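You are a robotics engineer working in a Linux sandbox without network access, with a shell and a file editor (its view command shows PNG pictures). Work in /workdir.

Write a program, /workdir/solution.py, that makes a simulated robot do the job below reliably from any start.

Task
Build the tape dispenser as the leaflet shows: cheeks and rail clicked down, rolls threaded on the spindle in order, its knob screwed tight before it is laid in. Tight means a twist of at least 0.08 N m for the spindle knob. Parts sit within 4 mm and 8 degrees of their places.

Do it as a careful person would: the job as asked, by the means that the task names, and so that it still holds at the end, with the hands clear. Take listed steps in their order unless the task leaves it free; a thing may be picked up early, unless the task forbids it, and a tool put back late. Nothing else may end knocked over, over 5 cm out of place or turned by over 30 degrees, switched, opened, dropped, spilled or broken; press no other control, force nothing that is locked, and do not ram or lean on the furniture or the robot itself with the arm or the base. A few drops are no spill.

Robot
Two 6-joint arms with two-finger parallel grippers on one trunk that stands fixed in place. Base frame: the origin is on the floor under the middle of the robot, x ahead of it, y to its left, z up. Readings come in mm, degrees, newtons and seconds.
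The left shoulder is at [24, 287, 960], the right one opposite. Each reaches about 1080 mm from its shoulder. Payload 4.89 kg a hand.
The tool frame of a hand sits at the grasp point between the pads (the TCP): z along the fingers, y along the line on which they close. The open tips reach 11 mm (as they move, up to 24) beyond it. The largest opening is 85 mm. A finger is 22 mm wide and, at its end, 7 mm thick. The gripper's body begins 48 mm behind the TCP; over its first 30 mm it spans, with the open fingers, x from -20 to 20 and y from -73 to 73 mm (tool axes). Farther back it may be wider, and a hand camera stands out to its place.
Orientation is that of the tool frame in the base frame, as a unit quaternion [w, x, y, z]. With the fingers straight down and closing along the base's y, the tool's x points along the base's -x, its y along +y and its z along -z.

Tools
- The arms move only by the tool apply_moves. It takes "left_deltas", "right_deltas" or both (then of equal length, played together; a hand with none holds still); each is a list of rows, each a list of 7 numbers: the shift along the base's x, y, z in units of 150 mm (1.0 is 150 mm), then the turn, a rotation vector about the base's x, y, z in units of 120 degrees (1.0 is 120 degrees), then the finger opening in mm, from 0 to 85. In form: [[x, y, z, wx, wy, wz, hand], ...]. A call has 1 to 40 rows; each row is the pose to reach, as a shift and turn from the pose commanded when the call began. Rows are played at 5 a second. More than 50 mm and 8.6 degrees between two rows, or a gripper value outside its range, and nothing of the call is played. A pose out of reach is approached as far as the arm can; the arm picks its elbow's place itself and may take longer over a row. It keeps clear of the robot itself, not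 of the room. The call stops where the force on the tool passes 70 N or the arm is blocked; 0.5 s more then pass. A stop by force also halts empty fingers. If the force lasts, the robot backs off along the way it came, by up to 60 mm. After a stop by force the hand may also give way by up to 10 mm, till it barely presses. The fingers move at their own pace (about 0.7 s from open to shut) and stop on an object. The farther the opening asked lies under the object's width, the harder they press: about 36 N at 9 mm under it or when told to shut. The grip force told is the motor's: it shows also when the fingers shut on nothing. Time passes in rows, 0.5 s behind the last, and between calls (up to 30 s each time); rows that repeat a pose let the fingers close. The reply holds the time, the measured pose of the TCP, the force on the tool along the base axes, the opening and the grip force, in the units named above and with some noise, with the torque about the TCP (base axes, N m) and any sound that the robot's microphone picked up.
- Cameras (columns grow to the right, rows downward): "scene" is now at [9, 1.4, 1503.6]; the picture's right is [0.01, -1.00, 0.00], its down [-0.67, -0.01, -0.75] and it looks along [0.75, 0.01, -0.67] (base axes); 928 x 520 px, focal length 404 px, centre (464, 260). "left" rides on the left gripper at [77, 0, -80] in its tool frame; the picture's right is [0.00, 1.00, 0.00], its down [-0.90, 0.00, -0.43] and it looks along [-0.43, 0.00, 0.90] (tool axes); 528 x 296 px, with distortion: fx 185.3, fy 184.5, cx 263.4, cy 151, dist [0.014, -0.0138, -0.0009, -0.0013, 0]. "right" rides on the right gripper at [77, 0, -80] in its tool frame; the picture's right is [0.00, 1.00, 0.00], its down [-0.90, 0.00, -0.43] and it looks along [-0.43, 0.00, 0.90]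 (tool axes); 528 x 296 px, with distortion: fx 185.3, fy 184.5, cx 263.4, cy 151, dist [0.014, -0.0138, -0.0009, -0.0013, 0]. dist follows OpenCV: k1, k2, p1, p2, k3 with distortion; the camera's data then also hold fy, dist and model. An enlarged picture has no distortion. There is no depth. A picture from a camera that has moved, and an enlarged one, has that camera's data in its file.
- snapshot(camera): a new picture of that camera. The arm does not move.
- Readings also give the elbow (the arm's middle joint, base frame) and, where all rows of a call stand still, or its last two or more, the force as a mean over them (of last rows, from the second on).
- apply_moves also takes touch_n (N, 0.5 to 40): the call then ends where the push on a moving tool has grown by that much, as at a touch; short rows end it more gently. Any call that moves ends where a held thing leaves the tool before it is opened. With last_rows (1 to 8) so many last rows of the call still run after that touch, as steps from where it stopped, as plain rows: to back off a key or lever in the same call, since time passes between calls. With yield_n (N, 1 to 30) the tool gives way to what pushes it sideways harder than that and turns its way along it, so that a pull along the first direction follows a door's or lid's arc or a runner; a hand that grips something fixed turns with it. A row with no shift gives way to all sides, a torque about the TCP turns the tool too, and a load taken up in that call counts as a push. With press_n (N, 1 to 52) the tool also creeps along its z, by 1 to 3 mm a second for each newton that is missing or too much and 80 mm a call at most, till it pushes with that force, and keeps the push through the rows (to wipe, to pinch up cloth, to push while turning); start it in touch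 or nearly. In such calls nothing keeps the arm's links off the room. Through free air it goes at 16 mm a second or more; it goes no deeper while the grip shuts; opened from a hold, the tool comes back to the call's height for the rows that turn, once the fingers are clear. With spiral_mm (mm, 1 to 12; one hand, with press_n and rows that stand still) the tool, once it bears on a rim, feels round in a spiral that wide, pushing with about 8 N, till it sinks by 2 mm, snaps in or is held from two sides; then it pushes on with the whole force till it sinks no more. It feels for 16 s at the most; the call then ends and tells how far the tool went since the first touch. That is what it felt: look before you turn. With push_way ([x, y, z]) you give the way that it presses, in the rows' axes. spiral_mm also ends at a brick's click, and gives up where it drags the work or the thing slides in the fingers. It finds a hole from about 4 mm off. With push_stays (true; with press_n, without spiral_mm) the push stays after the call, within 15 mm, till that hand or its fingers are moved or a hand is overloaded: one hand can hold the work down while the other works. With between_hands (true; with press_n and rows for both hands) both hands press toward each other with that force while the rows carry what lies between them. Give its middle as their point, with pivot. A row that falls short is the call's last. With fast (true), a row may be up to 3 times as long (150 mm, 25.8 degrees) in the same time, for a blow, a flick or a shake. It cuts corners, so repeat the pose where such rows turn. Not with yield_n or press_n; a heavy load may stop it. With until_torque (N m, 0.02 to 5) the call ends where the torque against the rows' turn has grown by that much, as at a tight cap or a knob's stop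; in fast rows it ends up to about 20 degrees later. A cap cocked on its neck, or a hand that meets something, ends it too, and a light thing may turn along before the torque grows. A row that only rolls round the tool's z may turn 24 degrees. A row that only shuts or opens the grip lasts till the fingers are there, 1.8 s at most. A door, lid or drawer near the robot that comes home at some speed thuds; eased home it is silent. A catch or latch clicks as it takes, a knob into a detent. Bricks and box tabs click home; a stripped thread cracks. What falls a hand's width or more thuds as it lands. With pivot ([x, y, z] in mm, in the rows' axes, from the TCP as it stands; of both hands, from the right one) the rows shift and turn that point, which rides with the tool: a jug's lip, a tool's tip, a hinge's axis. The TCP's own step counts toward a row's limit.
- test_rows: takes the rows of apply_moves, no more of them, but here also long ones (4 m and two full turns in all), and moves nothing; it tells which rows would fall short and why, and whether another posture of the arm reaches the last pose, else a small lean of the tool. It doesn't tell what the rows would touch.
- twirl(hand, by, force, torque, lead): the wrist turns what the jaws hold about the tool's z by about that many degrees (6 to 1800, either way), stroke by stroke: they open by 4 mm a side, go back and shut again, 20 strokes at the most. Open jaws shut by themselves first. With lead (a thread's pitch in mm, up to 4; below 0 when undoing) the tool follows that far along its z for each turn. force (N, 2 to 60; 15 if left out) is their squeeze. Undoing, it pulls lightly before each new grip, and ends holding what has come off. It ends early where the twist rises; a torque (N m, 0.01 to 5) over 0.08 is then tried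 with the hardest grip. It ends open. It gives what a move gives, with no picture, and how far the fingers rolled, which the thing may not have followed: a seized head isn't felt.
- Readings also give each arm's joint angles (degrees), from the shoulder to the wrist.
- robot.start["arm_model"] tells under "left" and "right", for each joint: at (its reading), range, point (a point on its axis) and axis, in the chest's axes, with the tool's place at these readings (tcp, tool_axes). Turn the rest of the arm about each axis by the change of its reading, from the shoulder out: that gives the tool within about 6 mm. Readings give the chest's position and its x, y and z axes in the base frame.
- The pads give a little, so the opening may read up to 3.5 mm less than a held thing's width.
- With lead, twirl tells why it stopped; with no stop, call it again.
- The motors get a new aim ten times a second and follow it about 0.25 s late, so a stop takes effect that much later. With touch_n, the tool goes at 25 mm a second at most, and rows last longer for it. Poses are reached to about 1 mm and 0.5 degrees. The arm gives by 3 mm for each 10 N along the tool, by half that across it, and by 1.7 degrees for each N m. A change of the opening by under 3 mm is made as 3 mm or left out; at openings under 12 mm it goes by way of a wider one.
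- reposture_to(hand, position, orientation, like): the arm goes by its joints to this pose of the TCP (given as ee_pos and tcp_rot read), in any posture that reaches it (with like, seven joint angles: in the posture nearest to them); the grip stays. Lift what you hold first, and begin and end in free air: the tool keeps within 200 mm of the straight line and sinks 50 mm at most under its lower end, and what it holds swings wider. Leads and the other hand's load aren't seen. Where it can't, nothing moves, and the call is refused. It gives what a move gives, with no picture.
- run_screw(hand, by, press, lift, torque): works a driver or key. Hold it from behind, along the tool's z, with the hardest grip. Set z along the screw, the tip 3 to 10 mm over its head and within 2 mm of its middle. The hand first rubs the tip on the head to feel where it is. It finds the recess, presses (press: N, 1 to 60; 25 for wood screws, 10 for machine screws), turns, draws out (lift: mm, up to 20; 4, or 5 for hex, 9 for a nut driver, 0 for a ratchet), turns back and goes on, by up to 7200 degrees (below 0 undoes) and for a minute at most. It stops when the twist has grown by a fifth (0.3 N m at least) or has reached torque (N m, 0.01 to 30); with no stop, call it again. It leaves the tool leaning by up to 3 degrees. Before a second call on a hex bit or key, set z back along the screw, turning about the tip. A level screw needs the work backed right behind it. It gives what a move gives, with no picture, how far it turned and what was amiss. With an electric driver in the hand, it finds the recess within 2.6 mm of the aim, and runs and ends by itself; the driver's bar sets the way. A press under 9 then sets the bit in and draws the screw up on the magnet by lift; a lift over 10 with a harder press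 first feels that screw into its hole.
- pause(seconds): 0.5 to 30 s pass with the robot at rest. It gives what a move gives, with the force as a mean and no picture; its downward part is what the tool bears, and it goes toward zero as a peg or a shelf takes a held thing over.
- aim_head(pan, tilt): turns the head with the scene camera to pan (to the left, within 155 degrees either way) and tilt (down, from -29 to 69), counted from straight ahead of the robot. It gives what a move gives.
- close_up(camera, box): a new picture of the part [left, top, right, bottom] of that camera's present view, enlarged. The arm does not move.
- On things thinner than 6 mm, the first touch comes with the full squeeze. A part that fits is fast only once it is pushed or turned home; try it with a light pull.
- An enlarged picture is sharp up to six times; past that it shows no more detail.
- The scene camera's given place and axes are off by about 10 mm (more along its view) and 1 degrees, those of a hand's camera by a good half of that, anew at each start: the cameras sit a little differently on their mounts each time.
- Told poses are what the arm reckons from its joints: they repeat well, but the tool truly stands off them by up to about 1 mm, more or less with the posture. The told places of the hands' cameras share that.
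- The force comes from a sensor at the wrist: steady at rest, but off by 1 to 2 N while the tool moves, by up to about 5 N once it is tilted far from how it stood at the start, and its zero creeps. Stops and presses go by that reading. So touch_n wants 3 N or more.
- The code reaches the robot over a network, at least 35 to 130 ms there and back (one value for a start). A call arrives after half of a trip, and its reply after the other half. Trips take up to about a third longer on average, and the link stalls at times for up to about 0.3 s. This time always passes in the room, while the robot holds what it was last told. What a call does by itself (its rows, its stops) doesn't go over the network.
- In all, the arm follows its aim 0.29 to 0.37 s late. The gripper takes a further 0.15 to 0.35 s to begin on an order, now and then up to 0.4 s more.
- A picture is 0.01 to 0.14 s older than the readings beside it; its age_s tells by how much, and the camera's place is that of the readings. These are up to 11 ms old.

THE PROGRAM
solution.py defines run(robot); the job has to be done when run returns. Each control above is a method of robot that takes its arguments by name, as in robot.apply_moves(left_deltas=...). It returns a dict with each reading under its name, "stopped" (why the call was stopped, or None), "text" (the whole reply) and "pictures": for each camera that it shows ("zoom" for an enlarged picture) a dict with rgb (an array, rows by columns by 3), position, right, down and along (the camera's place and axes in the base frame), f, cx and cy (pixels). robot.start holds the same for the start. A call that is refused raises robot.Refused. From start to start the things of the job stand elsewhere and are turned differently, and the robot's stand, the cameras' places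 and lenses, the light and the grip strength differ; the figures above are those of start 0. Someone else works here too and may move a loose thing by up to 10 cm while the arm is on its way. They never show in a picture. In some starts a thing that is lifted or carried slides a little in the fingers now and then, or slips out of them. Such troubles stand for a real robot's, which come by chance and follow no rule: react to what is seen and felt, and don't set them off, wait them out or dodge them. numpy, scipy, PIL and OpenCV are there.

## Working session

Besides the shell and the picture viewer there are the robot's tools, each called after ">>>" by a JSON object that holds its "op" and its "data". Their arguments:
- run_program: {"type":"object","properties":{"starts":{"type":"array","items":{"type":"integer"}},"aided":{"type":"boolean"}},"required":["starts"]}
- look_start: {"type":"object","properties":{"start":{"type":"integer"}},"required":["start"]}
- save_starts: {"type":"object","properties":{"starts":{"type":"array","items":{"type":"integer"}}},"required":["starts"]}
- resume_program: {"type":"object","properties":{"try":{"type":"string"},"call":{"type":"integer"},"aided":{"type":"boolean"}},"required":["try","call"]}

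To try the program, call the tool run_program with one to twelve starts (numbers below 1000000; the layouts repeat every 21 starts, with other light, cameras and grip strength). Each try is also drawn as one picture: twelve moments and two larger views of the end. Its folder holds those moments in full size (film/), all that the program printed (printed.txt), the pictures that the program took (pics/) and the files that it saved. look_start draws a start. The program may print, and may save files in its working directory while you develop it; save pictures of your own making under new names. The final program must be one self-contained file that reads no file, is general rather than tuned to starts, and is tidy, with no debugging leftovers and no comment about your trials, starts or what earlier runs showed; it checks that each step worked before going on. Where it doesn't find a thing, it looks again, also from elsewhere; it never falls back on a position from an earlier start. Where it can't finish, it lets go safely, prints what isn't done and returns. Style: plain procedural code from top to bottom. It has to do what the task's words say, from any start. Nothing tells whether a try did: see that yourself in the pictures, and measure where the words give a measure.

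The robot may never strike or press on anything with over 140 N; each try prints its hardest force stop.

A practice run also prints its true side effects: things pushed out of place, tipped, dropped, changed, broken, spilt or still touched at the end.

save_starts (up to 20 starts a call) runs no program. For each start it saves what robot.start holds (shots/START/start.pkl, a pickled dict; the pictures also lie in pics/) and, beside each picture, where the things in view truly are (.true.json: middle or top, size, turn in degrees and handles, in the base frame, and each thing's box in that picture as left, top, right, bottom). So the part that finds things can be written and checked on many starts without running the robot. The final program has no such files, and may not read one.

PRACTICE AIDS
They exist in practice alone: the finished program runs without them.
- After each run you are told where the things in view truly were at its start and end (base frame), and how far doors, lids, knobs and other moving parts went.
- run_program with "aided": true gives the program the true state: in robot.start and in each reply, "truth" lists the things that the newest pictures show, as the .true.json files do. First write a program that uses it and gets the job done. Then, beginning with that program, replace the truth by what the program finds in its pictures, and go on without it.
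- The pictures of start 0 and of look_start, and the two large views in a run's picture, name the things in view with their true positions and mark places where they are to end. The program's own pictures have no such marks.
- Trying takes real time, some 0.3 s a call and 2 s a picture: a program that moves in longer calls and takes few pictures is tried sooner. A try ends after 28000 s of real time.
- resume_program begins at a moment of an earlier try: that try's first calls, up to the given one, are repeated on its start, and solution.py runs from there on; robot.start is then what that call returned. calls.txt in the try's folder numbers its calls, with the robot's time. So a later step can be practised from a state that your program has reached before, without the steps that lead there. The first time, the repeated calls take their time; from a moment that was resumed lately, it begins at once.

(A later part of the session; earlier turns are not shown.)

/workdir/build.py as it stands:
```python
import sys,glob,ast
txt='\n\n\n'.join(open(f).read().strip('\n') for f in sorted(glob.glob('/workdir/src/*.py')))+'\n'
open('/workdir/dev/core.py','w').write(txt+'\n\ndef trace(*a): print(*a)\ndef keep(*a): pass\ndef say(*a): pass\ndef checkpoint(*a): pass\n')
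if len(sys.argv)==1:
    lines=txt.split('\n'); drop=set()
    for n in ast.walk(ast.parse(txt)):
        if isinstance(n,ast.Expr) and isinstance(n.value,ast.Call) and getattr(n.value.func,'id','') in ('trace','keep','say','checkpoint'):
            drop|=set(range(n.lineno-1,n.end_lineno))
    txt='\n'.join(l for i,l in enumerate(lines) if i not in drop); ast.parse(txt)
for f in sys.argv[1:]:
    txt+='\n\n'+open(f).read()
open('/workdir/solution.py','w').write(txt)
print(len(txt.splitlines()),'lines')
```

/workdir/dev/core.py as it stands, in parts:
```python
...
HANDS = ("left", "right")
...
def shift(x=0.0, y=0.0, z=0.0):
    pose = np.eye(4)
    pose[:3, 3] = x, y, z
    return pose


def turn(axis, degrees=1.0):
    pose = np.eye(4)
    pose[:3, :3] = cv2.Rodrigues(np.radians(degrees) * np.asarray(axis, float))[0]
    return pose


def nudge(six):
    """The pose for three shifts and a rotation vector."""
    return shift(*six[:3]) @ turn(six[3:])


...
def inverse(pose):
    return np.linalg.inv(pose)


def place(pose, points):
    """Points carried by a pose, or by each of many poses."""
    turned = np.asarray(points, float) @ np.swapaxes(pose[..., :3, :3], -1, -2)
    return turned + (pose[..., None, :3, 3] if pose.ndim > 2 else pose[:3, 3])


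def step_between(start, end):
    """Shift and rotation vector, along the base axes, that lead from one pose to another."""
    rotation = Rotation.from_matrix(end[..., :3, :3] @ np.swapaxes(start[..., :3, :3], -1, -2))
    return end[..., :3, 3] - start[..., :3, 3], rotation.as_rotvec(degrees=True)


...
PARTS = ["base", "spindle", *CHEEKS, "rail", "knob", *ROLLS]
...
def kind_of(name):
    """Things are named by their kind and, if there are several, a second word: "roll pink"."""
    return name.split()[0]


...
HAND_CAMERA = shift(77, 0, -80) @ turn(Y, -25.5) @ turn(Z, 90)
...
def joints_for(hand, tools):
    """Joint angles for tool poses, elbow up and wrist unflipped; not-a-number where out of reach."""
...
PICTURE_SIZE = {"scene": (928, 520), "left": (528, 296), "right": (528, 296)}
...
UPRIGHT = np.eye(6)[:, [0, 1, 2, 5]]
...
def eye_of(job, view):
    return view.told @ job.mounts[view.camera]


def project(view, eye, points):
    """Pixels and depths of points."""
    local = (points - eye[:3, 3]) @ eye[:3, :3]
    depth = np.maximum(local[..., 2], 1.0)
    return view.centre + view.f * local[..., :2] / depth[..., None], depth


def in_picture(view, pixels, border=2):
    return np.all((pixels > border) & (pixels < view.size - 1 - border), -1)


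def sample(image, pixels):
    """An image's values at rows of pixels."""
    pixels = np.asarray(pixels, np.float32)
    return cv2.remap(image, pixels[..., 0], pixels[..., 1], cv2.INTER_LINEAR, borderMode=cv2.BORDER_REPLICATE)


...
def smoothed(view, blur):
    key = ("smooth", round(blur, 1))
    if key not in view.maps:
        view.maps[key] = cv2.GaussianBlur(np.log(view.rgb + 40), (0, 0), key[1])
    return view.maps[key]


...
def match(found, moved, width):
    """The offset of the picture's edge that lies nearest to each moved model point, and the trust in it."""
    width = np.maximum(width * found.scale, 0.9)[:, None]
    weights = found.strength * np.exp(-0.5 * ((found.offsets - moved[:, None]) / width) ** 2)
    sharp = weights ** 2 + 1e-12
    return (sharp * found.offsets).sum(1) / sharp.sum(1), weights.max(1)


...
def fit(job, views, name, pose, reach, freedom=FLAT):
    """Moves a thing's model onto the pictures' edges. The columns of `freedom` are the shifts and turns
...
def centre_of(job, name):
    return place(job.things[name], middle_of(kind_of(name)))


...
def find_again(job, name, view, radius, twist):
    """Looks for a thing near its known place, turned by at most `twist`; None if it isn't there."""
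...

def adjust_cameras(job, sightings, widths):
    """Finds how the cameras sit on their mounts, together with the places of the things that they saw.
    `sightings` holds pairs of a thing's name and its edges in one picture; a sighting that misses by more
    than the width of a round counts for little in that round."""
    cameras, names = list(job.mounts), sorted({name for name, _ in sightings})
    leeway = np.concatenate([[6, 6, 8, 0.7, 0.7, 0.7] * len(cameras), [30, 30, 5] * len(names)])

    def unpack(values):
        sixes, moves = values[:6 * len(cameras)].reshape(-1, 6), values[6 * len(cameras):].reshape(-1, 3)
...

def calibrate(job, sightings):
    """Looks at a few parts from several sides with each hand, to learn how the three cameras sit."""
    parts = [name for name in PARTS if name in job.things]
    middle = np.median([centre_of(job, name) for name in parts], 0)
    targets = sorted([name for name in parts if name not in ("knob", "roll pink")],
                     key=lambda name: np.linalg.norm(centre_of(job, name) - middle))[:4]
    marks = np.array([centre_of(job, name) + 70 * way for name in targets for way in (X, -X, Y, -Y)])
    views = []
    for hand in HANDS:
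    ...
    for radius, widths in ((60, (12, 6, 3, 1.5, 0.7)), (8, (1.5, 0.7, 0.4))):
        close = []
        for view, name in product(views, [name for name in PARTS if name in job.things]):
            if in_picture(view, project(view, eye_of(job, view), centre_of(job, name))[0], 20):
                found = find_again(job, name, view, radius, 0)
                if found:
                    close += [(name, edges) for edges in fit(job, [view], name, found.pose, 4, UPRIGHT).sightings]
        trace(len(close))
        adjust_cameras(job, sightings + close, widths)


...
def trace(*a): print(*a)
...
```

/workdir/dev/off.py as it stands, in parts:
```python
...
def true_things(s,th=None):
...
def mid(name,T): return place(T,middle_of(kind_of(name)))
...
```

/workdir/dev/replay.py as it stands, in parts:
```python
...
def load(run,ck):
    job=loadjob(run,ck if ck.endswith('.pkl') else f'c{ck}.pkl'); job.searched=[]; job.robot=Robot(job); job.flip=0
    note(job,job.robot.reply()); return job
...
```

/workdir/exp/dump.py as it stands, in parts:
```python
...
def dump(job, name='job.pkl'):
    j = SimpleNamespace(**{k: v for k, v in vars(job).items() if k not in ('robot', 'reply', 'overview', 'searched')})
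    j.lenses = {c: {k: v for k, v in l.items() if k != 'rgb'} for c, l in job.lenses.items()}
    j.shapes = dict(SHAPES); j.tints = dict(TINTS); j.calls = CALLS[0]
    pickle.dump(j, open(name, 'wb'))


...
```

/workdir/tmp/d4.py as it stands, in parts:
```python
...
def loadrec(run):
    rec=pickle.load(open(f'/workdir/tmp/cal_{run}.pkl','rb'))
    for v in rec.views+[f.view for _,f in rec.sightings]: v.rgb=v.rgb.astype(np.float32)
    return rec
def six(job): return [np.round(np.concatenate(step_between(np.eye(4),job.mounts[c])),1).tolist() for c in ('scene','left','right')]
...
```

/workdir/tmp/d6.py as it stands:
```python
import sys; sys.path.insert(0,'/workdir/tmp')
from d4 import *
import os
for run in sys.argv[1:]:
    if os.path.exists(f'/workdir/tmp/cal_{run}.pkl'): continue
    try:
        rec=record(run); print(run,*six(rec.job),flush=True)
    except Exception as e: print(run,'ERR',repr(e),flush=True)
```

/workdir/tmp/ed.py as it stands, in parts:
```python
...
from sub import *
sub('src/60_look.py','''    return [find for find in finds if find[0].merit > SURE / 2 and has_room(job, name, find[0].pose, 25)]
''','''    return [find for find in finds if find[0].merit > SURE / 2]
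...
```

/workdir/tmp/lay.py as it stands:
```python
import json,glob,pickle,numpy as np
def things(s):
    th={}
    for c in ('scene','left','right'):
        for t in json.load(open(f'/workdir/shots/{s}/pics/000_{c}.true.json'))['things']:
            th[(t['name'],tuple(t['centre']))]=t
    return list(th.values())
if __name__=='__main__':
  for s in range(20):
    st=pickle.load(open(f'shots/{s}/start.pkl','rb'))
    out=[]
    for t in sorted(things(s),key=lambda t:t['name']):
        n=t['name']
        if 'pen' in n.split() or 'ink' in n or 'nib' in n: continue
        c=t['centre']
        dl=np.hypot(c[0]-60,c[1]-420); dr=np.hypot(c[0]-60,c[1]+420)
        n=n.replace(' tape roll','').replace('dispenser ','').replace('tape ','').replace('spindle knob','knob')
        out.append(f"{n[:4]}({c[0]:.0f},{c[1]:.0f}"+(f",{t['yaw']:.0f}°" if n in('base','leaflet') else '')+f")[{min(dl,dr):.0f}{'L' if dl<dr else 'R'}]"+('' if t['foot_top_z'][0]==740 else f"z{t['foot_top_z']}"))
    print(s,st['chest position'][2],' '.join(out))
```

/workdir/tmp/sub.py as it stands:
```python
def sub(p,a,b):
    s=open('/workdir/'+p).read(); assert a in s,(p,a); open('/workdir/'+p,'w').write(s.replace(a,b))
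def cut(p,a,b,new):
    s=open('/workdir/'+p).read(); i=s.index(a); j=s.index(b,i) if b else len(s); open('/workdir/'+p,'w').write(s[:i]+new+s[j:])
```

```bash
cd /workdir && B=$(ls runs | grep -E '^(033|034|036|037|039|040)_' | grep -v -E '033_start7|037_start37|037_start109' | awk 'NR%2==1')
export OMP_NUM_THREADS=1 OPENBLAS_NUM_THREADS=1
python tmp/d6.py $B >> tmp/b.log 2>&1; while pgrep -f tmp/d6.py >/dev/null; do sleep 5; done; cat tmp/a.log tmp/b.log
```

```text
033_start11 [-0.1, 2.8, -28.7, 0.6, -0.4, 0.4] [-1.8, 6.0, -7.2, 0.5, -0.1, -0.3] [-6.2, -1.2, -1.4, 0.3, 0.3, -0.1]
033_start5 [4.3, 0.8, -20.1, 0.3, -0.1, -0.3] [-0.8, -2.8, -6.5, -0.6, -0.3, -0.2] [-5.1, -1.7, 6.7, -0.8, -0.3, -0.3]
034_start0 [3.6, 3.8, -12.7, -0.3, -0.8, -0.2] [-3.3, 2.6, -2.7, 0.0, 0.7, -0.5] [3.4, -1.8, 1.4, -0.0, 0.7, 0.1]
034_start2 [1.9, 0.5, -7.9, 0.6, -0.5, -0.1] [-0.1, 4.5, -0.3, -0.4, -0.4, 0.8] [-0.1, 7.8, -0.6, 0.0, -0.3, -0.6]
034_start7 [-9.0, -5.8, 2.3, -0.1, 0.9, 0.2] [-1.4, -0.2, -9.0, -0.1, -0.5, 0.4] [5.3, 3.2, -0.2, 0.4, 0.0, 0.1]
036_start23 [9.5, 1.7, 3.7, -0.4, 0.2, 0.7] [3.9, -1.8, 5.0, -0.6, 0.1, -0.3] [-1.3, 2.7, 7.4, -0.1, 0.1, -0.6]
036_start35 [-12.0, 9.9, -7.7, 0.5, 0.7, 0.5] [2.3, 0.8, -12.0, -0.1, -0.1, 0.7] [3.3, -3.4, -5.2, 0.2, -0.5, -0.1]
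036_start37 [7.1, -8.1, 12.9, 0.2, -0.9, 0.6] [0.1, 4.5, 0.6, -0.1, -0.3, -0.1] [-0.7, 4.6, 8.3, -0.3, 0.3, -0.1]
037_start106 [-13.7, -1.7, 2.7, -0.6, -0.1, -0.5] [-1.5, -5.6, -1.5, 0.0, -0.0, -0.0] [5.8, 2.6, -2.3, 0.1, 0.1, -0.1]
037_start122 [2.5, -3.6, 4.1, 0.6, -0.2, -0.5] [0.1, -1.6, 3.9, -1.0, -0.4, 0.2] [1.6, 4.3, -7.9, 0.3, -0.3, 0.4]
039_start109 [4.5, 2.2, -17.4, 0.5, -1.4, 0.7] [2.2, 0.8, -0.4, -0.2, 0.2, -0.2] [-3.8, 0.8, -13.8, -0.0, -0.9, 0.1]
039_start215 [-6.7, -1.8, -34.1, -0.5, -0.5, -0.3] [3.6, 6.8, -4.5, -0.2, 0.3, -0.9] [-1.1, -6.8, 3.5, 0.0, 0.2, 0.2]
039_start233 [7.7, 9.3, -8.3, 0.2, 0.5, -0.3] [3.0, 4.8, 0.5, 0.3, -0.4, 0.4] [-6.2, 0.2, -11.8, -0.3, 0.0, -0.3]
040_start301 [6.3, -9.0, -1.8, 0.6, 0.2, 0.2] [-2.7, 3.2, 0.1, -0.3, 0.4, -0.3] [-0.1, 2.1, -8.7, 0.4, 0.4, 0.1]
040_start304 [0.7, -6.0, 7.2, 0.2, -0.7, -0.4] [5.3, 2.5, 8.2, 0.0, 0.2, -0.4] [2.2, -0.8, 7.1, -0.3, -0.0, 0.5]
040_start307 [0.6, 5.4, -11.1, -0.7, 0.2, 0.4] [5.3, 0.8, -5.3, -0.7, -0.2, 0.0] [-0.2, 7.8, -10.4, -0.0, -0.4, 0.1]
033_start10 [-3.1, 1.6, 13.0, 0.1, 0.8, -0.5] [-0.9, -1.8, -1.2, -0.3, -0.3, -1.0] [-0.4, 9.3, 6.9, 0.1, 0.2, 0.1]
033_start3 [4.9, -8.0, -16.3, -1.4, 0.3, -1.1] [-3.0, 0.8, -0.8, -0.3, 0.1, -0.3] [-2.1, 3.9, -1.8, -0.2, -0.2, 0.2]
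033_start9 [-0.5, 4.2, -28.3, -1.4, -0.0, 0.4] [-6.6, -1.7, -9.7, -0.1, -0.1, -0.6] [1.5, 0.4, -6.0, -0.2, 0.0, 0.4]
034_start13 [-3.7, -3.4, -8.4, 0.5, -1.6, 0.2] [6.1, 0.5, -0.5, -0.4, -0.2, -0.5] [4.8, 1.0, 8.1, 0.2, 0.2, -0.3]
034_start6 [3.8, -4.5, 1.0, 0.4, 0.2, 0.0] [-6.1, 1.6, -3.2, 0.1, 0.4, 0.2] [1.7, -3.7, -8.6, -0.7, -0.5, 0.2]
034_start8 [-2.5, -1.1, -4.5, -0.0, -0.2, 0.0] [2.3, 1.9, -14.4, 1.0, 0.1, 0.2] [5.6, -4.1, 0.2, 0.1, -0.3, 0.3]
036_start32 [-1.5, 0.7, 7.4, -0.5, -0.1, -0.0] [0.6, 1.6, -8.2, 0.0, -0.0, 0.1] [-0.4, -1.7, 0.3, 0.0, -0.2, 0.9]
036_start36 [-6.7, -6.8, -29.5, 0.4, -0.4, -0.4] [0.4, 0.7, -12.1, -0.1, -0.1, 0.2] [-3.1, 3.9, -8.2, -0.2, -0.3, 0.6]
036_start39 [-6.3, -7.1, 13.3, 0.2, 1.5, 0.3] [-1.2, 0.2, -0.3, 0.0, -0.3, 0.2] [4.8, 2.9, 4.0, -0.1, -0.2, 0.6]
037_start117 [5.8, 2.2, -5.8, -0.1, 1.2, -0.6] [-1.1, 5.8, 2.0, 0.2, 0.2, -0.2] [-1.9, -5.4, -5.0, -0.6, -0.0, -0.3]
037_start124 [3.2, -6.5, -7.6, 0.5, -0.3, 0.2] [0.1, 3.1, -7.5, -0.2, -0.1, 0.4] [-3.0, -4.7, -18.6, -0.9, 0.4, -0.8]
039_start203 [3.9, -3.2, 3.8, 0.2, 0.7, -0.5] [4.0, 2.5, -1.4, -0.1, -0.0, -0.0] [8.6, 3.5, 1.7, -0.0, 0.2, -0.4]
039_start228 [2.3, -3.3, 5.7, 0.5, 0.8, -0.8] [1.4, 6.1, -9.6, -1.1, -0.1, 0.1] [5.9, -0.2, 1.0, -0.2, -0.0, 0.1]
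039_start240 [7.6, 0.2, -11.8, 0.1, 0.5, -0.6] [-3.1, 0.0, 3.1, 0.3, 0.2, 0.3] [5.0, 6.0, 7.9, -0.1, 0.4, -0.2]
040_start305 [3.9, -13.1, -6.0, -0.2, 1.2, -0.1] [-1.3, -0.1, 0.1, -0.8, 0.3, -0.4] [2.6, -0.9, -7.2, -0.6, -0.3, -0.5]
040_start309 [4.4, 5.1, -5.0, -0.2, -0.4, 0.1] [-6.4, -0.8, -17.2, 0.3, 0.4, 0.8] [1.3, 0.5, -8.3, 0.3, -0.1, -0.5]
```

```bash
cd /workdir && ls shots | tr '\n' ' '; cat dev/off.py | head -60; cat shots/8/pics/*scene*.true.json | head -40
```

```text
0 1 10 11 12 13 14 15 16 17 18 19 2 3 4 5 6 7 8 9 import sys,json,glob,pickle,time
sys.path.insert(0,'/workdir/dev'); sys.path.insert(0,'/workdir/tmp')
from core import *
def blank():
    return SimpleNamespace(tool={h:arm_at(h,PARKED)[0][0] for h in HANDS},opening={h:85. for h in HANDS},asked={h:85. for h in HANDS},
        load={h:None for h in HANDS},things={},clutter=None,loose=list(PARTS),seats={},setbacks=0,headroom=0.,girth=0.,cramped=False,mounts={c:np.eye(4) for c in ('scene','left','right')})
def loadpic(f):
    f=f[:-4] if f.endswith('.png') else f
    c=json.load(open(f+'.json')); c['rgb']=cv2.imread(f+'.png')[:,:,::-1].copy(); return c
def draw(job,view,name,pose,im=None,col=(0,255,0),spacing=None,k=1):
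    if im is None: im=cv2.resize(view.rgb.astype(np.uint8)[:,:,::-1].copy(),None,fx=k,fy=k,interpolation=cv2.INTER_CUBIC)
    kind=kind_of(name); eye=eye_of(job,view)
    l,_=edges_of(kind,pose,eye,spacing or max(1.5,np.ptp(bounds_of(kind),axis=0).max()/100)); P=place(pose,l); P=P[in_sight(job,view,name,pose,P)]
    for u in project(view,eye,P)[0]:
        u=(u+.5)*k-.5
        cv2.circle(im,(int(round(u[0]*8)),int(round(u[1]*8))),6,col,-1,cv2.LINE_AA,3)
    return im
def mont(ims,cols,w,out='/workdir/tmp/m.png'):
    ims=[cv2.resize(i,(w,int(w*ims[0].shape[0]/ims[0].shape[1])),interpolation=cv2.INTER_AREA) for i in ims]
    while len(ims)%cols: ims.append(ims[0]*0)
    cv2.imwrite(out,np.vstack([np.hstack(ims[i:i+cols]) for i in range(0,len(ims),cols)]))
def label(im,t):
    cv2.putText(im,str(t),(4,24),0,0.8,(255,255,0),2); return im
def yaw_of(T): return np.degrees(np.arctan2(T[1,0],T[0,0]))
import lay
def true_things(s,th=None):
    th=th or pickle.load(open(f'/workdir/survey/{s}/truth.pkl','rb')); out={}; n=0
    for t in th:
        nm=t['name']; c=t['centre']; z=t['foot_top_z'][0]
        if nm=='dispenser base': out['base']=shift(c[0],c[1],z)@turn(Z,t['yaw'])
        elif nm=='tape spindle': out['spindle']=shift(c[0],c[1],z)
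        elif nm=='spindle knob': out['knob']=shift(c[0],c[1],z)
        elif nm.endswith('tape roll'): out['roll '+nm.split()[0]]=shift(c[0],c[1],z)
        elif nm=='tape rail': out['rail']=shift(*c)@turn(Z,t['yaw'])@turn(X,90)@shift(0,0,-12)
        elif nm=='dispenser cheek': n+=1; out[f'cheek {n}']=shift(*c)@turn(Z,t['yaw']+90)@turn(X,90)@shift(0,0,-26)
    return out
def true_table(s):
    red=[x for x in lay.things(s) if x['name']=='red pen barrel'][0]['centre']
    return shift(red[0],red[1],740)@turn(Z,-45 if s in(3,6,13,18,19) else 0)@shift(170,-40,0)
def mid(name,T): return place(T,middle_of(kind_of(name)))
def loadjob(run,name='job.pkl'):
    j=pickle.load(open(f'/workdir/runs/{run}/{name}','rb'))
    def fix(o,seen):
        if id(o) in seen: return
        seen.add(id(o))
        if isinstance(o,SimpleNamespace):
            if hasattr(o,'maps'): o.rgb=o.rgb.astype(np.float32); o.size=np.array(o.rgb.shape[1::-1]); vars(o).setdefault('loads',{})
            for v in vars(o).values(): fix(v,seen)
        elif isinstance(o,(list,tuple)):
            for v in o: fix(v,seen)
        elif isinstance(o,dict):
            for v in o.values(): fix(v,seen)
    vars(j).setdefault('loose',list(PARTS)); vars(j).setdefault('headroom',0.); vars(j).setdefault('girth',0.); vars(j).setdefault('knob_turns',0.); SHAPES.update(getattr(j,'shapes',{})); TINTS.update(getattr(j,'tints',{})); skin.cache_clear(); bounds_of.cache_clear()
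    fix(j,set()); return j
def drawall(job,v,k=1):
    im=None
    for n,T in job.things.items():
        if n!='wall': im=draw(job,v,n,T,im,k=k,col=(0,0,255) if kind_of(n) in('table','leaflet') else (255,0,0))
    return im
{"time_s": 0.0, "things": [{"name": "dispenser base", "centre": [920.0, -77.0, 755.0], "size": [190.0, 90.0, 31.0], "yaw": -87.0, "tilt": 0, "foot_top_z": [740.0, 771.0], "box": [441, 230, 502, 255]}, {"name": "tape spindle", "centre": [681.0, -278.0, 809.0], "size": [38.0, 38.0, 138.0], "yaw": 89.0, "tilt": 0, "foot_top_z": [740.0, 878.0], "box": [541, 260, 561, 301]}, {"name": "pink tape roll", "centre": [812.0, -335.0, 747.0], "size": [44.0, 44.0, 15.0], "yaw": 89.0, "tilt": 0, "foot_top_z": [740.0, 755.0], "box": [549, 256, 564, 269]}, {"name": "orange tape roll", "centre": [701.0, -351.0, 747.0], "size": [44.0, 44.0, 15.0], "yaw": 152.0, "tilt": 0, "foot_top_z": [740.0, 755.0], "box": [563, 281, 580, 296]}, {"name": "yellow tape roll", "centre": [774.0, -133.0, 747.0], "size": [44.0, 44.0, 15.0], "yaw": -83.0, "tilt": 0, "foot_top_z": [740.0, 755.0], "box": [485, 267, 500, 281]}, {"name": "green tape roll", "centre": [769.0, -242.0, 747.0], "size": [44.0, 44.0, 15.0], "yaw": -19.0, "tilt": 0, "foot_top_z": [740.0, 755.0], "box": [522, 267, 537, 280]}, {"name": "teal tape roll", "centre": [785.0, -62.0, 747.0], "size": [44.0, 44.0, 15.0], "yaw": 60.0, "tilt": 0, "foot_top_z": [740.0, 755.0], "box": [461, 265, 476, 279]}, {"name": "purple tape roll", "centre": [910.0, -307.0, 747.0], "size": [44.0, 44.0, 15.0], "yaw": -178.0, "tilt": 0, "foot_top_z": [740.0, 755.0], "box": [534, 237, 548, 249]}, {"name": "dispenser cheek", "centre": [782.0, 30.0, 747.0], "size": [14.0, 54.0, 52.0], "yaw": -173.0, "tilt": 90, "foot_top_z": [740.0, 754.0], "box": [427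, 265, 447, 283]}, {"name": "dispenser cheek", "centre": [893.0, 228.0, 747.0], "size": [14.0, 54.0, 52.0], "yaw": 179.0, "tilt": 90, "foot_top_z": [740.0, 754.0], "box": [367, 245, 385, 260]}, {"name": "tape rail", "centre": [915.0, 92.0, 747.0], "size": [90.0, 14.0, 24.0], "yaw": -112.0, "tilt": 90, "foot_top_z": [740.0, 754.0], "box": [405, 240, 434, 253]}, {"name": "spindle knob", "centre": [688.0, 4.0, 756.0], "size": [38.0, 38.0, 33.0], "yaw": 41.0, "tilt": 0, "foot_top_z": [740.0, 773.0], "box": [441, 287, 454, 304]}, {"name": "red pen barrel", "centre": [755.0, 250.0, 805.0], "size": [15.0, 15.0, 88.0], "yaw": 180.0, "tilt": 0, "foot_top_z": [761.0, 849.0], "box": [353, 256, 364, 282]}, {"name": "green ink cartridge", "centre": [705.0, 250.0, 775.0], "size": [7.0, 7.0, 60.0], "yaw": -180.0, "tilt": 0, "foot_top_z": [745.0, 805.0], "box": [354, 281, 360, 294]}, {"name": "blue pen barrel", "centre": [755.0, 300.0, 805.0], "size": [15.0, 15.0, 88.0], "yaw": 180.0, "tilt": 0, "foot_top_z": [761.0, 849.0], "box": [335, 257, 347, 283]}, {"name": "red ink cartridge", "centre": [705.0, 300.0, 775.0], "size": [7.0, 7.0, 60.0], "yaw": -180.0, "tilt": 0, "foot_top_z": [745.0, 805.0], "box": [336, 282, 342, 295]}]}
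```

```bash
cd /workdir && cat > tmp/d7.py <<'EOF'
"""cache the calibration's sightings without images"""
import sys; sys.path.insert(0,'/workdir/tmp')
from d4 import *
import os,re
for run in sys.argv[1:]:
    rec=loadrec(run); job=rec.job; close=[]
    for view in rec.views:
        for name in [name for name in PARTS if name in job.things]:
            if in_picture(view, project(view, eye_of(job, view), centre_of(job, name))[0], 20):
                found = find_again(job, name, view, 8, 0)
                if found:
                    f=fit(job, [view], name, found.pose, 4, UPRIGHT)
                    for e in f.sightings:
                        # brightness step across each edge
                        im=smoothed(view,1.0).mean(2); at=e.pixels+e.aim[:,None]*e.normals
                        e.step=(sample(im,(at+2.5*e.normals)[None])-sample(im,(at-2.5*e.normals)[None]))[0]
                        e.bright=np.maximum(sample(view.rgb.min(2),(at+4*e.normals)[None]),sample(view.rgb.min(2),(at-4*e.normals)[None]))[0]
                        e.support=f.support
                        close.append((name,e))
    ih={h:[] for h in HANDS}
    for l in open(f'/workdir/runs/{run}/trace.txt'):
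        m=re.match(r'\d+ in hand (roll \w+|knob|cheek \w+|rail) (left|right) [\d.]+ [\d.]+ \[\s*(\S+)\s+(\S+)',l)
        if m: ih[m[2]].append((m[1],float(m[4])))
    for n,e in close+rec.sightings: e.view.rgb=None if False else e.view.rgb; 
    for v in rec.views+[e.view for _,e in rec.sightings]: v.rgb=None; v.maps={}
    for n,e in close+rec.sightings: e.strength=e.offsets=None
    pickle.dump(SimpleNamespace(job=job,close=close,far=rec.sightings,ih=ih,views=rec.views),open(f'/workdir/tmp/sig_{run}.pkl','wb'))
    print(run,len(close),flush=True)
EOF
export OMP_NUM_THREADS=1 OPENBLAS_NUM_THREADS=1
R=$(ls tmp | grep '^cal_' | sed 's/cal_//; s/.pkl//'); A=$(echo "$R" | awk 'NR%2==0'); B=$(echo "$R" | awk 'NR%2==1')
python tmp/d7.py $A > tmp/a.log 2>&1 & python tmp/d7.py $B > tmp/b.log 2>&1; wait; cat tmp/a.log tmp/b.log | tr '\n' ' '
```

```text
033_start11 62 033_start5 50 034_start0 56 034_start2 49 034_start7 44 036_start23 45 036_start35 63 036_start37 49 037_start106 53 037_start122 61 039_start109 51 039_start215 49 039_start233 47 040_start301 45 040_start304 55 040_start307 60 033_start10 49 033_start3 59 033_start9 44 034_start13 63 034_start6 43 034_start8 41 036_start32 54 036_start36 52 036_start39 44 037_start117 46 037_start124 67 039_start203 59 039_start228 49 039_start240 50 040_start302 47 040_start305 45 040_start309 48 
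```

```bash
cd /workdir && cat > tmp/d8.py <<'EOF'
import sys; sys.path.insert(0,'/workdir/dev')
from off import *
import os
def solve(d,focal=0,bias=0,jitter=0,widths=(1.5,0.7,0.4),far=1,fixed=None,centre=0,tablez=0,power=200,cap=None):
    job=d.job; S=d.far+d.close
    cameras,names=list(job.mounts),sorted({n for n,_ in S}); views=d.views
    vi={id(v):i for i,v in enumerate(views)}
    nc,nn=6*len(cameras),3*len(names)
    leeway=np.concatenate([[6,6,8,.7,.7,.7]*3,[30,30,5]*len(names),[focal or 1e-6]*3,[bias or 1e-6]*3,[centre or 1e-6]*6]+([[jitter]*3+[jitter/6]*3]*len(views) if jitter else []))
    m0={c:np.concatenate(step_between(np.eye(4),job.mounts[c])) for c in cameras}
    def unpack(v):
        mounts={c:nudge(s) for c,s in zip(cameras,v[:nc].reshape(-1,6))}
        poses={n:shift(x,y)@job.things[n]@turn(job.things[n][2,:3],yaw) for n,(x,y,yaw) in zip(names,v[nc:nc+nn].reshape(-1,3))}
        return mounts,poses,dict(zip(cameras,v[nc+nn:nc+nn+3])),dict(zip(cameras,v[nc+nn+3:nc+nn+6])),dict(zip(cameras,v[nc+nn+6:nc+nn+12].reshape(3,2))),v[nc+nn+12:].reshape(-1,6)
    def misses(v):
        mounts,poses,F,B,C,J=unpack(v); parts=[]
        eyes={}
        for n,f in S:
            c=f.view.camera
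            if id(f.view) not in eyes:
                eyes[id(f.view)]=f.view.told@(nudge(J[vi[id(f.view)]]) if jitter and id(f.view) in vi else np.eye(4))@mounts[c]
            px=project(f.view,eyes[id(f.view)],place(poses[n],f.local))[0]
            z=f.view.f/job.lenses[c]['f']
            px=f.view.centre+(px-f.view.centre)*(1+F[c])+C[c]*z
            m=((px-f.pixels)*f.normals).sum(1)-f.aim
            if hasattr(f,'step'): m=m+B[c]*z*np.tanh(f.step*2)
            parts.append(m*f.trust/np.hypot(f.scale,1.7)*(far if c=='scene' else 1))
        return parts
    def weighted(v,w): return np.concatenate([v/leeway]+[a*b for a,b in zip(w,misses(v))])
    v=np.zeros(len(leeway)); v[:nc]=np.concatenate([m0[c] for c in cameras])
    for width in widths:
        w=[np.sqrt(power/len(m))/(1+np.mean(m**2)/width**2) for m in misses(v)]
        v=least_squares(weighted,v,loss='soft_l1',x_scale=leeway,max_nfev=6,args=[w]).x
    mounts,poses,F,B,C,J=unpack(v)
    rms={c:np.median([np.sqrt(np.mean(m**2)) for (n,f),m in zip(S,misses(v)) if f.view.camera==c]) for c in cameras}
    return SimpleNamespace(mounts=mounts,poses=poses,F=F,B=B,C=C,J=J,rms=rms)
def inhand(d,r,h):
    ys=[y for n,y in d.ih[h]]
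    if len(ys)<2: return np.nan
    P=np.array([0,np.median(ys),12.]); loc=place(inverse(HAND_CAMERA@d.job.mounts[h]),P)
    u=(loc[:2]/loc[2]-r.C[h]/d.job.lenses[h]['f'])/(1+r.F[h]); loc[:2]=u*loc[2]
    return place(HAND_CAMERA@r.mounts[h],loc)[1]
def err(run,r):
    T=true_things(int(run.split('start')[1])%21); e=[]
    for n,p in r.poses.items():
        e.append(min([mid(n,p)-mid(m,q) for m,q in T.items() if kind_of(m)==kind_of(n)],key=np.linalg.norm)[:2])
    e=np.array(e); return np.median(e,0)
if __name__=='__main__':
    runs=sorted(f[len('/workdir/tmp/sig_'):-4] for f in glob.glob('/workdir/tmp/sig_*.pkl'))
    if len(sys.argv)>2: runs=[r for r in runs if any(r.endswith('t'+a) for a in sys.argv[2:])]
    kw=eval('dict('+sys.argv[1]+')'); Y_=[];E=[];R=[]
    for run in runs:
        d=pickle.load(open(f'/workdir/tmp/sig_{run}.pkl','rb')); r=solve(d,**kw)
        y=[inhand(d,r,h) for h in HANDS]; Y_+=y; E.append(err(run,r)); R.append([r.rms[h] for h in HANDS])
        if len(sys.argv)>2: print(run,np.round(y,1),E[-1].round(1),{c:round(float(x),2) for c,x in r.rms.items()},np.round(list(r.F.values()),3),np.round(list(r.B.values()),2),np.round(list(r.C.values()),1).tolist(),flush=True)
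    Y_=np.array(Y_); Y_=Y_[~np.isnan(Y_)]
    print(sys.argv[1],'y rms %.2f max %s  obj rms %.2f  resid %.3f'%(np.sqrt(np.mean(Y_**2)),np.sort(np.abs(Y_))[-4:].round(1),np.sqrt(np.mean(np.array(E)**2)),np.mean(R)))
EOF
export OMP_NUM_THREADS=1 OPENBLAS_NUM_THREADS=1
time (for k in "" "focal=0.02" "bias=0.5" "jitter=0.7" "centre=3,focal=0.02" "far=0.2"; do python tmp/d8.py "$k" 302 10 228; done)
```

```text
033_start10 [ 0.5 -1.1] [-0.3  0.9] {'scene': 0.08, 'left': 0.15, 'right': 0.16} [ 0.  0. -0.] [-0. -0. -0.] [[-0.0, 0.0], [0.0, -0.0], [-0.0, -0.0]]
039_start228 [-0.2  1.1] [-0.2  0.5] {'scene': 0.11, 'left': 0.13, 'right': 0.21} [0. 0. 0.] [ 0. -0. -0.] [[-0.0, -0.0], [-0.0, -0.0], [0.0, -0.0]]
040_start302 [ 1.4 -4.4] [-0.4 -1.5] {'scene': 0.15, 'left': 0.16, 'right': 0.28} [ 0. -0. -0.] [ 0. -0. -0.] [[0.0, -0.0], [-0.0, -0.0], [0.0, 0.0]]
 y rms 2.00 max [1.1 1.1 1.4 4.4]  obj rms 0.76  resid 0.182
033_start10 [ 0.5 -1.1] [-0.3  0.9] {'scene': 0.08, 'left': 0.16, 'right': 0.16} [ 0.01   0.004 -0.002] [-0. -0. -0.] [[-0.0, -0.0], [-0.0, -0.0], [-0.0, -0.0]]
039_start228 [-0.2  1.2] [-0.1  0.4] {'scene': 0.11, 'left': 0.14, 'right': 0.22} [0.    0.001 0.006] [ 0. -0. -0.] [[-0.0, -0.0], [-0.0, -0.0], [-0.0, -0.0]]
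040_start302 [ 1.4 -4.3] [-0.4 -1.6] {'scene': 0.14, 'left': 0.16, 'right': 0.27} [ 0.012 -0.    -0.013] [-0. -0. -0.] [[0.0, -0.0], [-0.0, -0.0], [0.0, 0.0]]
focal=0.02 y rms 1.95 max [1.1 1.2 1.4 4.3]  obj rms 0.80  resid 0.182
033_start10 [ 0.4 -1.3] [-0.4  0.9] {'scene': 0.08, 'left': 0.14, 'right': 0.16} [ 0.  0. -0.] [-0.   -0.2  -0.26] [[-0.0, 0.0], [0.0, -0.0], [-0.0, -0.0]]
039_start228 [-0.3  1.1] [-0.2  0.5] {'scene': 0.11, 'left': 0.13, 'right': 0.19} [0. 0. 0.] [ 0.   -0.07 -0.36] [[-0.0, -0.0], [-0.0, -0.0], [-0.0, -0.0]]
040_start302 [ 1.4 -4.4] [-0.4 -1.3] {'scene': 0.14, 'left': 0.16, 'right': 0.27} [ 0. -0. -0.] [ 0.   -0.14 -0.22] [[0.0, -0.0], [-0.0, -0.0], [0.0, 0.0]]
bias=0.5 y rms 2.02 max [1.1 1.3 1.4 4.4]  obj rms 0.73  resid 0.175
033_start10 [-0.  -0.2] [-0.2  1. ] {'scene': 0.08, 'left': 0.1, 'right': 0.14} [0. 0. 0.] [-0. -0. -0.] [[-0.0, 0.0], [-0.0, -0.0], [-0.0, -0.0]]
039_start228 [0.  1.3] [ 0.2 -0.2] {'scene': 0.1, 'left': 0.1, 'right': 0.16} [-0. -0. -0.] [ 0. -0. -0.] [[-0.0, -0.0], [-0.0, -0.0], [-0.0, 0.0]]
040_start302 [1.  0.6] [ 0.2 -0.3] {'scene': 0.1, 'left': 0.11, 'right': 0.12} [ 0.  0. -0.] [ 0. -0. -0.] [[0.0, -0.0], [-0.0, -0.0], [0.0, 0.0]]
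jitter=0.7 y rms 0.73 max [0.2 0.6 1.  1.3]  obj rms 0.45  resid 0.120
033_start10 [ 0.4 -1.7] [-0.4  0.9] {'scene': 0.08, 'left': 0.14, 'right': 0.16} [ 0.012  0.001 -0.   ] [ 0. -0. -0.] [[-1.6, 0.3], [-0.1, -1.1], [-1.3, -0.4]]
039_start228 [-0.2  1.2] [-0.2  0.4] {'scene': 0.11, 'left': 0.14, 'right': 0.21} [ 0.001 -0.002  0.004] [-0. -0. -0.] [[-0.0, -0.3], [-0.3, -0.8], [0.1, -0.6]]
040_start302 [ 1.  -4.2] [-0.3 -1.8] {'scene': 0.14, 'left': 0.16, 'right': 0.25} [ 0.011 -0.001 -0.011] [ 0. -0. -0.] [[2.3, -0.8], [-0.5, -0.4], [0.1, 2.4]]
centre=3,focal=0.02 y rms 1.99 max [1.  1.2 1.7 4.2]  obj rms 0.86  resid 0.176
033_start10 [ 0.5 -1.1] [-0.3  0.9] {'scene': 0.02, 'left': 0.15, 'right': 0.16} [ 0.  0. -0.] [-0. -0. -0.] [[-0.0, 0.0], [0.0, -0.0], [-0.0, -0.0]]
039_start228 [-0.1  0.8] [0.  0.4] {'scene': 0.02, 'left': 0.14, 'right': 0.22} [0. 0. 0.] [-0. -0. -0.] [[-0.0, 0.0], [-0.0, -0.0], [0.0, -0.0]]
040_start302 [ 1.4 -4.3] [-0.3 -1.5] {'scene': 0.04, 'left': 0.16, 'right': 0.26} [ 0. -0. -0.] [-0. -0. -0.] [[-0.0, -0.0], [-0.0, -0.0], [0.0, 0.0]]
far=0.2 y rms 1.93 max [0.8 1.1 1.4 4.3]  obj rms 0.77  resid 0.182
real	1m16.405s
user	1m15.219s
sys	0m1.162s
```

```bash
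cd /workdir && export OMP_NUM_THREADS=1 OPENBLAS_NUM_THREADS=1
cat > tmp/d9.py <<'EOF'
import sys; sys.path.insert(0,'/workdir/tmp')
from d8 import *
np.set_printoptions(suppress=True,linewidth=200)
for run in sys.argv[1:]:
    d=pickle.load(open(f'/workdir/tmp/sig_{run}.pkl','rb')); r=solve(d,jitter=1.5)
    print(run,[np.round(np.concatenate(step_between(np.eye(4),r.mounts[c])),1).tolist() for c in HANDS])
    for v,j in zip(d.views,r.J): print(v.camera,j.round(2),joints_for(v.camera,v.told@inverse(HAND_CAMERA))[0].round())
EOF
python tmp/d9.py 040_start302 039_start228 034_start8; grep -h age_s runs/040_start302/pics/0{08,10,12,14,17,19,22,24}*.json | head -3 | cut -c1-400; ls runs/040_start302/pics | head -30 | tr '\n' ' '
```

```text
040_start302 [[3.5, 1.8, -15.3, -0.6, -0.1, -0.1], [-0.4, 3.1, -2.6, 0.4, -0.6, 0.3]]
left [ 0.55 -0.47  0.19 -0.03  0.06  0.15] [ 21.  30.  88. 145.  78. -21.]
left [-0.69 -0.02  0.35 -0.05 -0.12 -0.01] [ 20.  28.  94. 149.  78. 158.]
left [-0.71 -0.06 -0.18 -0.07 -0.05 -0.12] [  13.   49.   47.   85.   61. -109.]
left [ 1.2   0.71 -0.65  0.1   0.09 -0.03] [12. 49. 47. 86. 62. 69.]
right [-0.52 -0.08  0.33  0.01 -0.15 -0.09] [14. 46. 53. 99. 90. 14.]
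right [ 0.54 -0.41 -0.09  0.05  0.09 -0.04] [  25.   11.  119.  157.  102. -158.]
right [-0.33  0.46  0.55 -0.15  0.07 -0.01] [ 13.  43.  59. 102.  90. 103.]
right [ 0.28  0.22 -1.01  0.12 -0.08  0.21] [ -4.  35.  73. 105.  60. -94.]
039_start228 [[1.8, 6.5, -11.2, -1.1, -0.2, 0.2], [6.5, 1.7, -2.6, -0.1, -0.2, 0.2]]
left [-0.2   0.24 -0.   -0.03  0.03 -0.06] [ 17.  15. 102. 117.  90.  17.]
left [-0.04  0.08 -0.7  -0.06  0.01  0.  ] [  22.    2.  118.  120.   90. -158.]
left [ 0.72 -0.91  0.37 -0.22 -0.03  0.09] [  -9.    3.  115.  113.   60. -101.]
left [-0.32  0.84  0.05  0.24 -0.03 -0.01] [-12.   4. 117. 113.  61.  76.]
right [-0.14  0.11 -0.52  0.07 -0.03  0.04] [ 42.  12. 115. 157.  96.  10.]
right [ 0.16  0.24  0.1  -0.01 -0.01 -0.07] [ 26.   8. 121. 155.  74. 149.]
right [-0.62 -0.06 -0.02 -0.05 -0.12 -0.05] [ 20.   6. 119. 137.  62. 113.]
right [ 0.99 -0.19  0.32 -0.02  0.15  0.12] [ 21.  13. 106. 123.  60. -83.]
034_start8 [[1.9, 0.8, -16.8, 0.7, 0.2, 0.0], [4.7, -2.9, 0.1, 0.2, -0.1, 0.3]]
left [-0.03  0.29  0.6  -0.16  0.04  0.  ] [ 22.  30.  88. 147.  79. -20.]
left [ 0.39 -0.76 -0.48  0.13 -0.04 -0.03] [ 21.  28.  94. 150.  78. 159.]
left [-0.41  0.81 -0.25 -0.02  0.02  0.02] [  14.   49.   47.   86.   61. -108.]
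left [ 0.16 -0.27 -0.11  0.11  0.01  0.01] [12. 50. 47. 86. 61. 70.]
right [ 0.41  0.    0.1  -0.05 -0.03  0.03] [ 13.  45.  55. 100.  90.  13.]
right [-0.16 -0.49  0.2   0.02  0.01 -0.04] [  24.   10.  120.  158.  102. -159.]
right [-0.14 -0.38 -0.13 -0.    0.05  0.04] [ 12.  42.  61. 103.  90. 102.]
right [ 0.14  0.74 -0.17  0.06 -0.05  0.01] [ -5.  34.  73. 104.  60. -96.]
{"position": [627.0, 55.6, 1011.3], "right": [0.7043, 0.7099, 0.0001], "down": [0.4058, -0.4028, 0.8205], "along": [0.5824, -0.5778, -0.5718], "f": 369.4, "cx": 215.6, "cy": 302.1, "age_s": 0.096}
{"position": [753.0, -0.7, 1072.3], "right": [-0.864, 0.5035, 0.0029], "down": [0.5018, 0.8616, -0.0769], "along": [-0.0412, -0.0649, -0.9971], "f": 265.5, "cx": 324.8, "cy": 184.6, "age_s": 0.097}
000_left.json 000_left.png 000_right.json 000_right.png 000_scene.json 000_scene.png 004_scene.json 004_scene.png 005_zoom.json 005_zoom.png 006_zoom.json 006_zoom.png 007_zoom.json 007_zoom.png 010_zoom.json 010_zoom.png 013_zoom.json 013_zoom.png 016_zoom.json 016_zoom.png 019_zoom.json 019_zoom.png 023_zoom.json 023_zoom.png 026_zoom.json 026_zoom.png 030_zoom.json 030_zoom.png 034_zoom.json 034_zoom.png grep: runs/040_start302/pics/008*.json: No such file or directory
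grep: runs/040_start302/pics/012*.json: No such file or directory
grep: runs/040_start302/pics/014*.json: No such file or directory
grep: runs/040_start302/pics/017*.json: No such file or directory
grep: runs/040_start302/pics/022*.json: No such file or directory
grep: runs/040_start302/pics/024*.json: No such file or directory
```

```bash
cd /workdir && export OMP_NUM_THREADS=1 OPENBLAS_NUM_THREADS=1
(for k in "" "jitter=0.4" ; do python tmp/d8.py "$k"; done) > tmp/a.log & (for k in "jitter=0.7" "jitter=1.2"; do python tmp/d8.py "$k"; done) > tmp/b.log; wait; cat tmp/a.log tmp/b.log
```

```text
 y rms 0.77 max [1.1 1.1 1.4 4.4]  obj rms 0.65  resid 0.167
jitter=0.4 y rms 0.45 max [0.8 0.9 1.1 1.3]  obj rms 0.58  resid 0.115
jitter=0.7 y rms 0.46 max [0.8 0.9 1.  1.3]  obj rms 0.55  resid 0.114
jitter=1.2 y rms 0.45 max [0.9 0.9 0.9 1.3]  obj rms 0.53  resid 0.113
```

```bash
cd /workdir && cat > tmp/p1.py <<'EOF'
import sys; sys.path.insert(0,'/workdir/tmp')
from sub import *
cut('src/60_look.py','def adjust_cameras(','def calibrate(','''def adjust_cameras(job, sightings, views, widths):
    """Finds how the cameras sit on their mounts, together with the places of the things that they saw and with how
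    far the arm stood off its told pose in each of the hands' views. `sightings` holds pairs of a thing's name and its
    edges in one picture; a sighting that misses by more than the width of a round counts for little in that round."""
    cameras, names = list(job.mounts), sorted({name for name, _ in sightings})
    leeway = np.array([30, 30, 5] * len(names) + [6, 6, 8, 0.7, 0.7, 0.7] * len(cameras)
                      + [0.8, 0.8, 0.8, 0.13, 0.13, 0.13] * len(views))

    def unpack(values):
        moves, sixes = values[:3 * len(names)].reshape(-1, 3), values[3 * len(names):].reshape(-1, 6)
        return ({name: shift(x, y) @ job.things[name] @ turn(job.things[name][2, :3], yaw)
                 for name, (x, y, yaw) in zip(names, moves)},
                {camera: job.mounts[camera] @ nudge(six) for camera, six in zip(cameras, sixes)},
                {id(view): view.told @ nudge(six) for view, six in zip(views, sixes[len(cameras):])})

    def misses(values):
        poses, mounts, stands = unpack(values)
        parts = []
        for name, found in sightings:
            eye = stands.get(id(found.view), found.view.told) @ mounts[found.view.camera]
            moved = project(found.view, eye, place(poses[name], found.local))[0] - found.pixels
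            parts.append(((moved * found.normals).sum(1) - found.aim) * found.trust / np.hypot(found.scale, 1.7))
        return parts

    def weighted(values, weights):
        return np.concatenate([values / leeway] + [weight * miss for weight, miss in zip(weights, misses(values))])

    values = np.zeros(len(leeway))
    for width in widths:
        weights = [np.sqrt(200 / len(miss)) / (1 + np.mean(miss ** 2) / width ** 2) for miss in misses(values)]
        values = least_squares(weighted, values, loss="soft_l1", x_scale=leeway, max_nfev=6, args=[weights]).x
    poses, job.mounts, _ = unpack(values)
    job.things.update(poses)
    for _, found in sightings:
        found.view.maps.clear()


''')
sub('src/60_look.py','adjust_cameras(job, sightings + close, widths)','adjust_cameras(job, sightings + close, views, widths)')
EOF
cat tmp/sub.py; python tmp/p1.py && python build.py exp/dump.py && grep -n "adjust_cameras" -r src dev/*.py exp | grep -v core.py
```

```text
def sub(p,a,b):
    s=open('/workdir/'+p).read(); assert a in s,(p,a); open('/workdir/'+p,'w').write(s.replace(a,b))
def cut(p,a,b,new):
    s=open('/workdir/'+p).read(); i=s.index(a); j=s.index(b,i) if b else len(s); open('/workdir/'+p,'w').write(s[:i]+new+s[j:])
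2487 lines
src/60_look.py:221:def adjust_cameras(job, sightings, views, widths):
src/60_look.py:287:        adjust_cameras(job, sightings + close, views, widths)
dev/core_old.py:967:def adjust_cameras(job, sightings, widths):
dev/core_old.py:1036:        adjust_cameras(job, sightings + close, widths)
dev/t_cal.py:15:    t=time.time(); adjust_cameras(job,S); print(np.round(sup,2),time.time()-t)
dev/t_shape.py:44:    adjust_cameras(job,S)
```

```bash
cd /workdir && cat > tmp/d10.py <<'EOF'
import sys; sys.path.insert(0,'/workdir/tmp')
from d4 import *
from d8 import inhand,err
for run in sys.argv[1:]:
    rec=loadrec(run); job=rec.job; d=pickle.load(open(f'/workdir/tmp/sig_{run}.pkl','rb'))
    job.things=dict(rec.things); job.mounts={c:np.eye(4) for c in PICTURE_SIZE}
    vs=list(rec.views); core.travel=core.park=lambda *a: None; core.close_up=lambda *a: vs.pop(0)
    t=time.time(); core.calibrate(job,rec.sightings)
    r=SimpleNamespace(mounts=job.mounts,poses={n:p for n,p in job.things.items() if n in PARTS},F=dict.fromkeys(HANDS,0),C=dict.fromkeys(HANDS,0))
    print(run,*np.round([inhand(d,r,h) for h in HANDS],1),*err(run,r).round(1),*six(job),round(time.time()-t),flush=True)
EOF
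export OMP_NUM_THREADS=1 OPENBLAS_NUM_THREADS=1
R=$(ls tmp | grep '^cal_' | sed 's/cal_//; s/.pkl//'); A=$(echo "$R" | awk 'NR%2==0'); B=$(echo "$R" | awk 'NR%2==1')
python tmp/d10.py $A > tmp/a.log 2>&1 & python tmp/d10.py $B > tmp/b.log 2>&1; wait; cat tmp/a.log tmp/b.log
```

```text
Still running in the background as job /tmp/bash_jobs.1000/c90965deacf3 (pid 5969).
```

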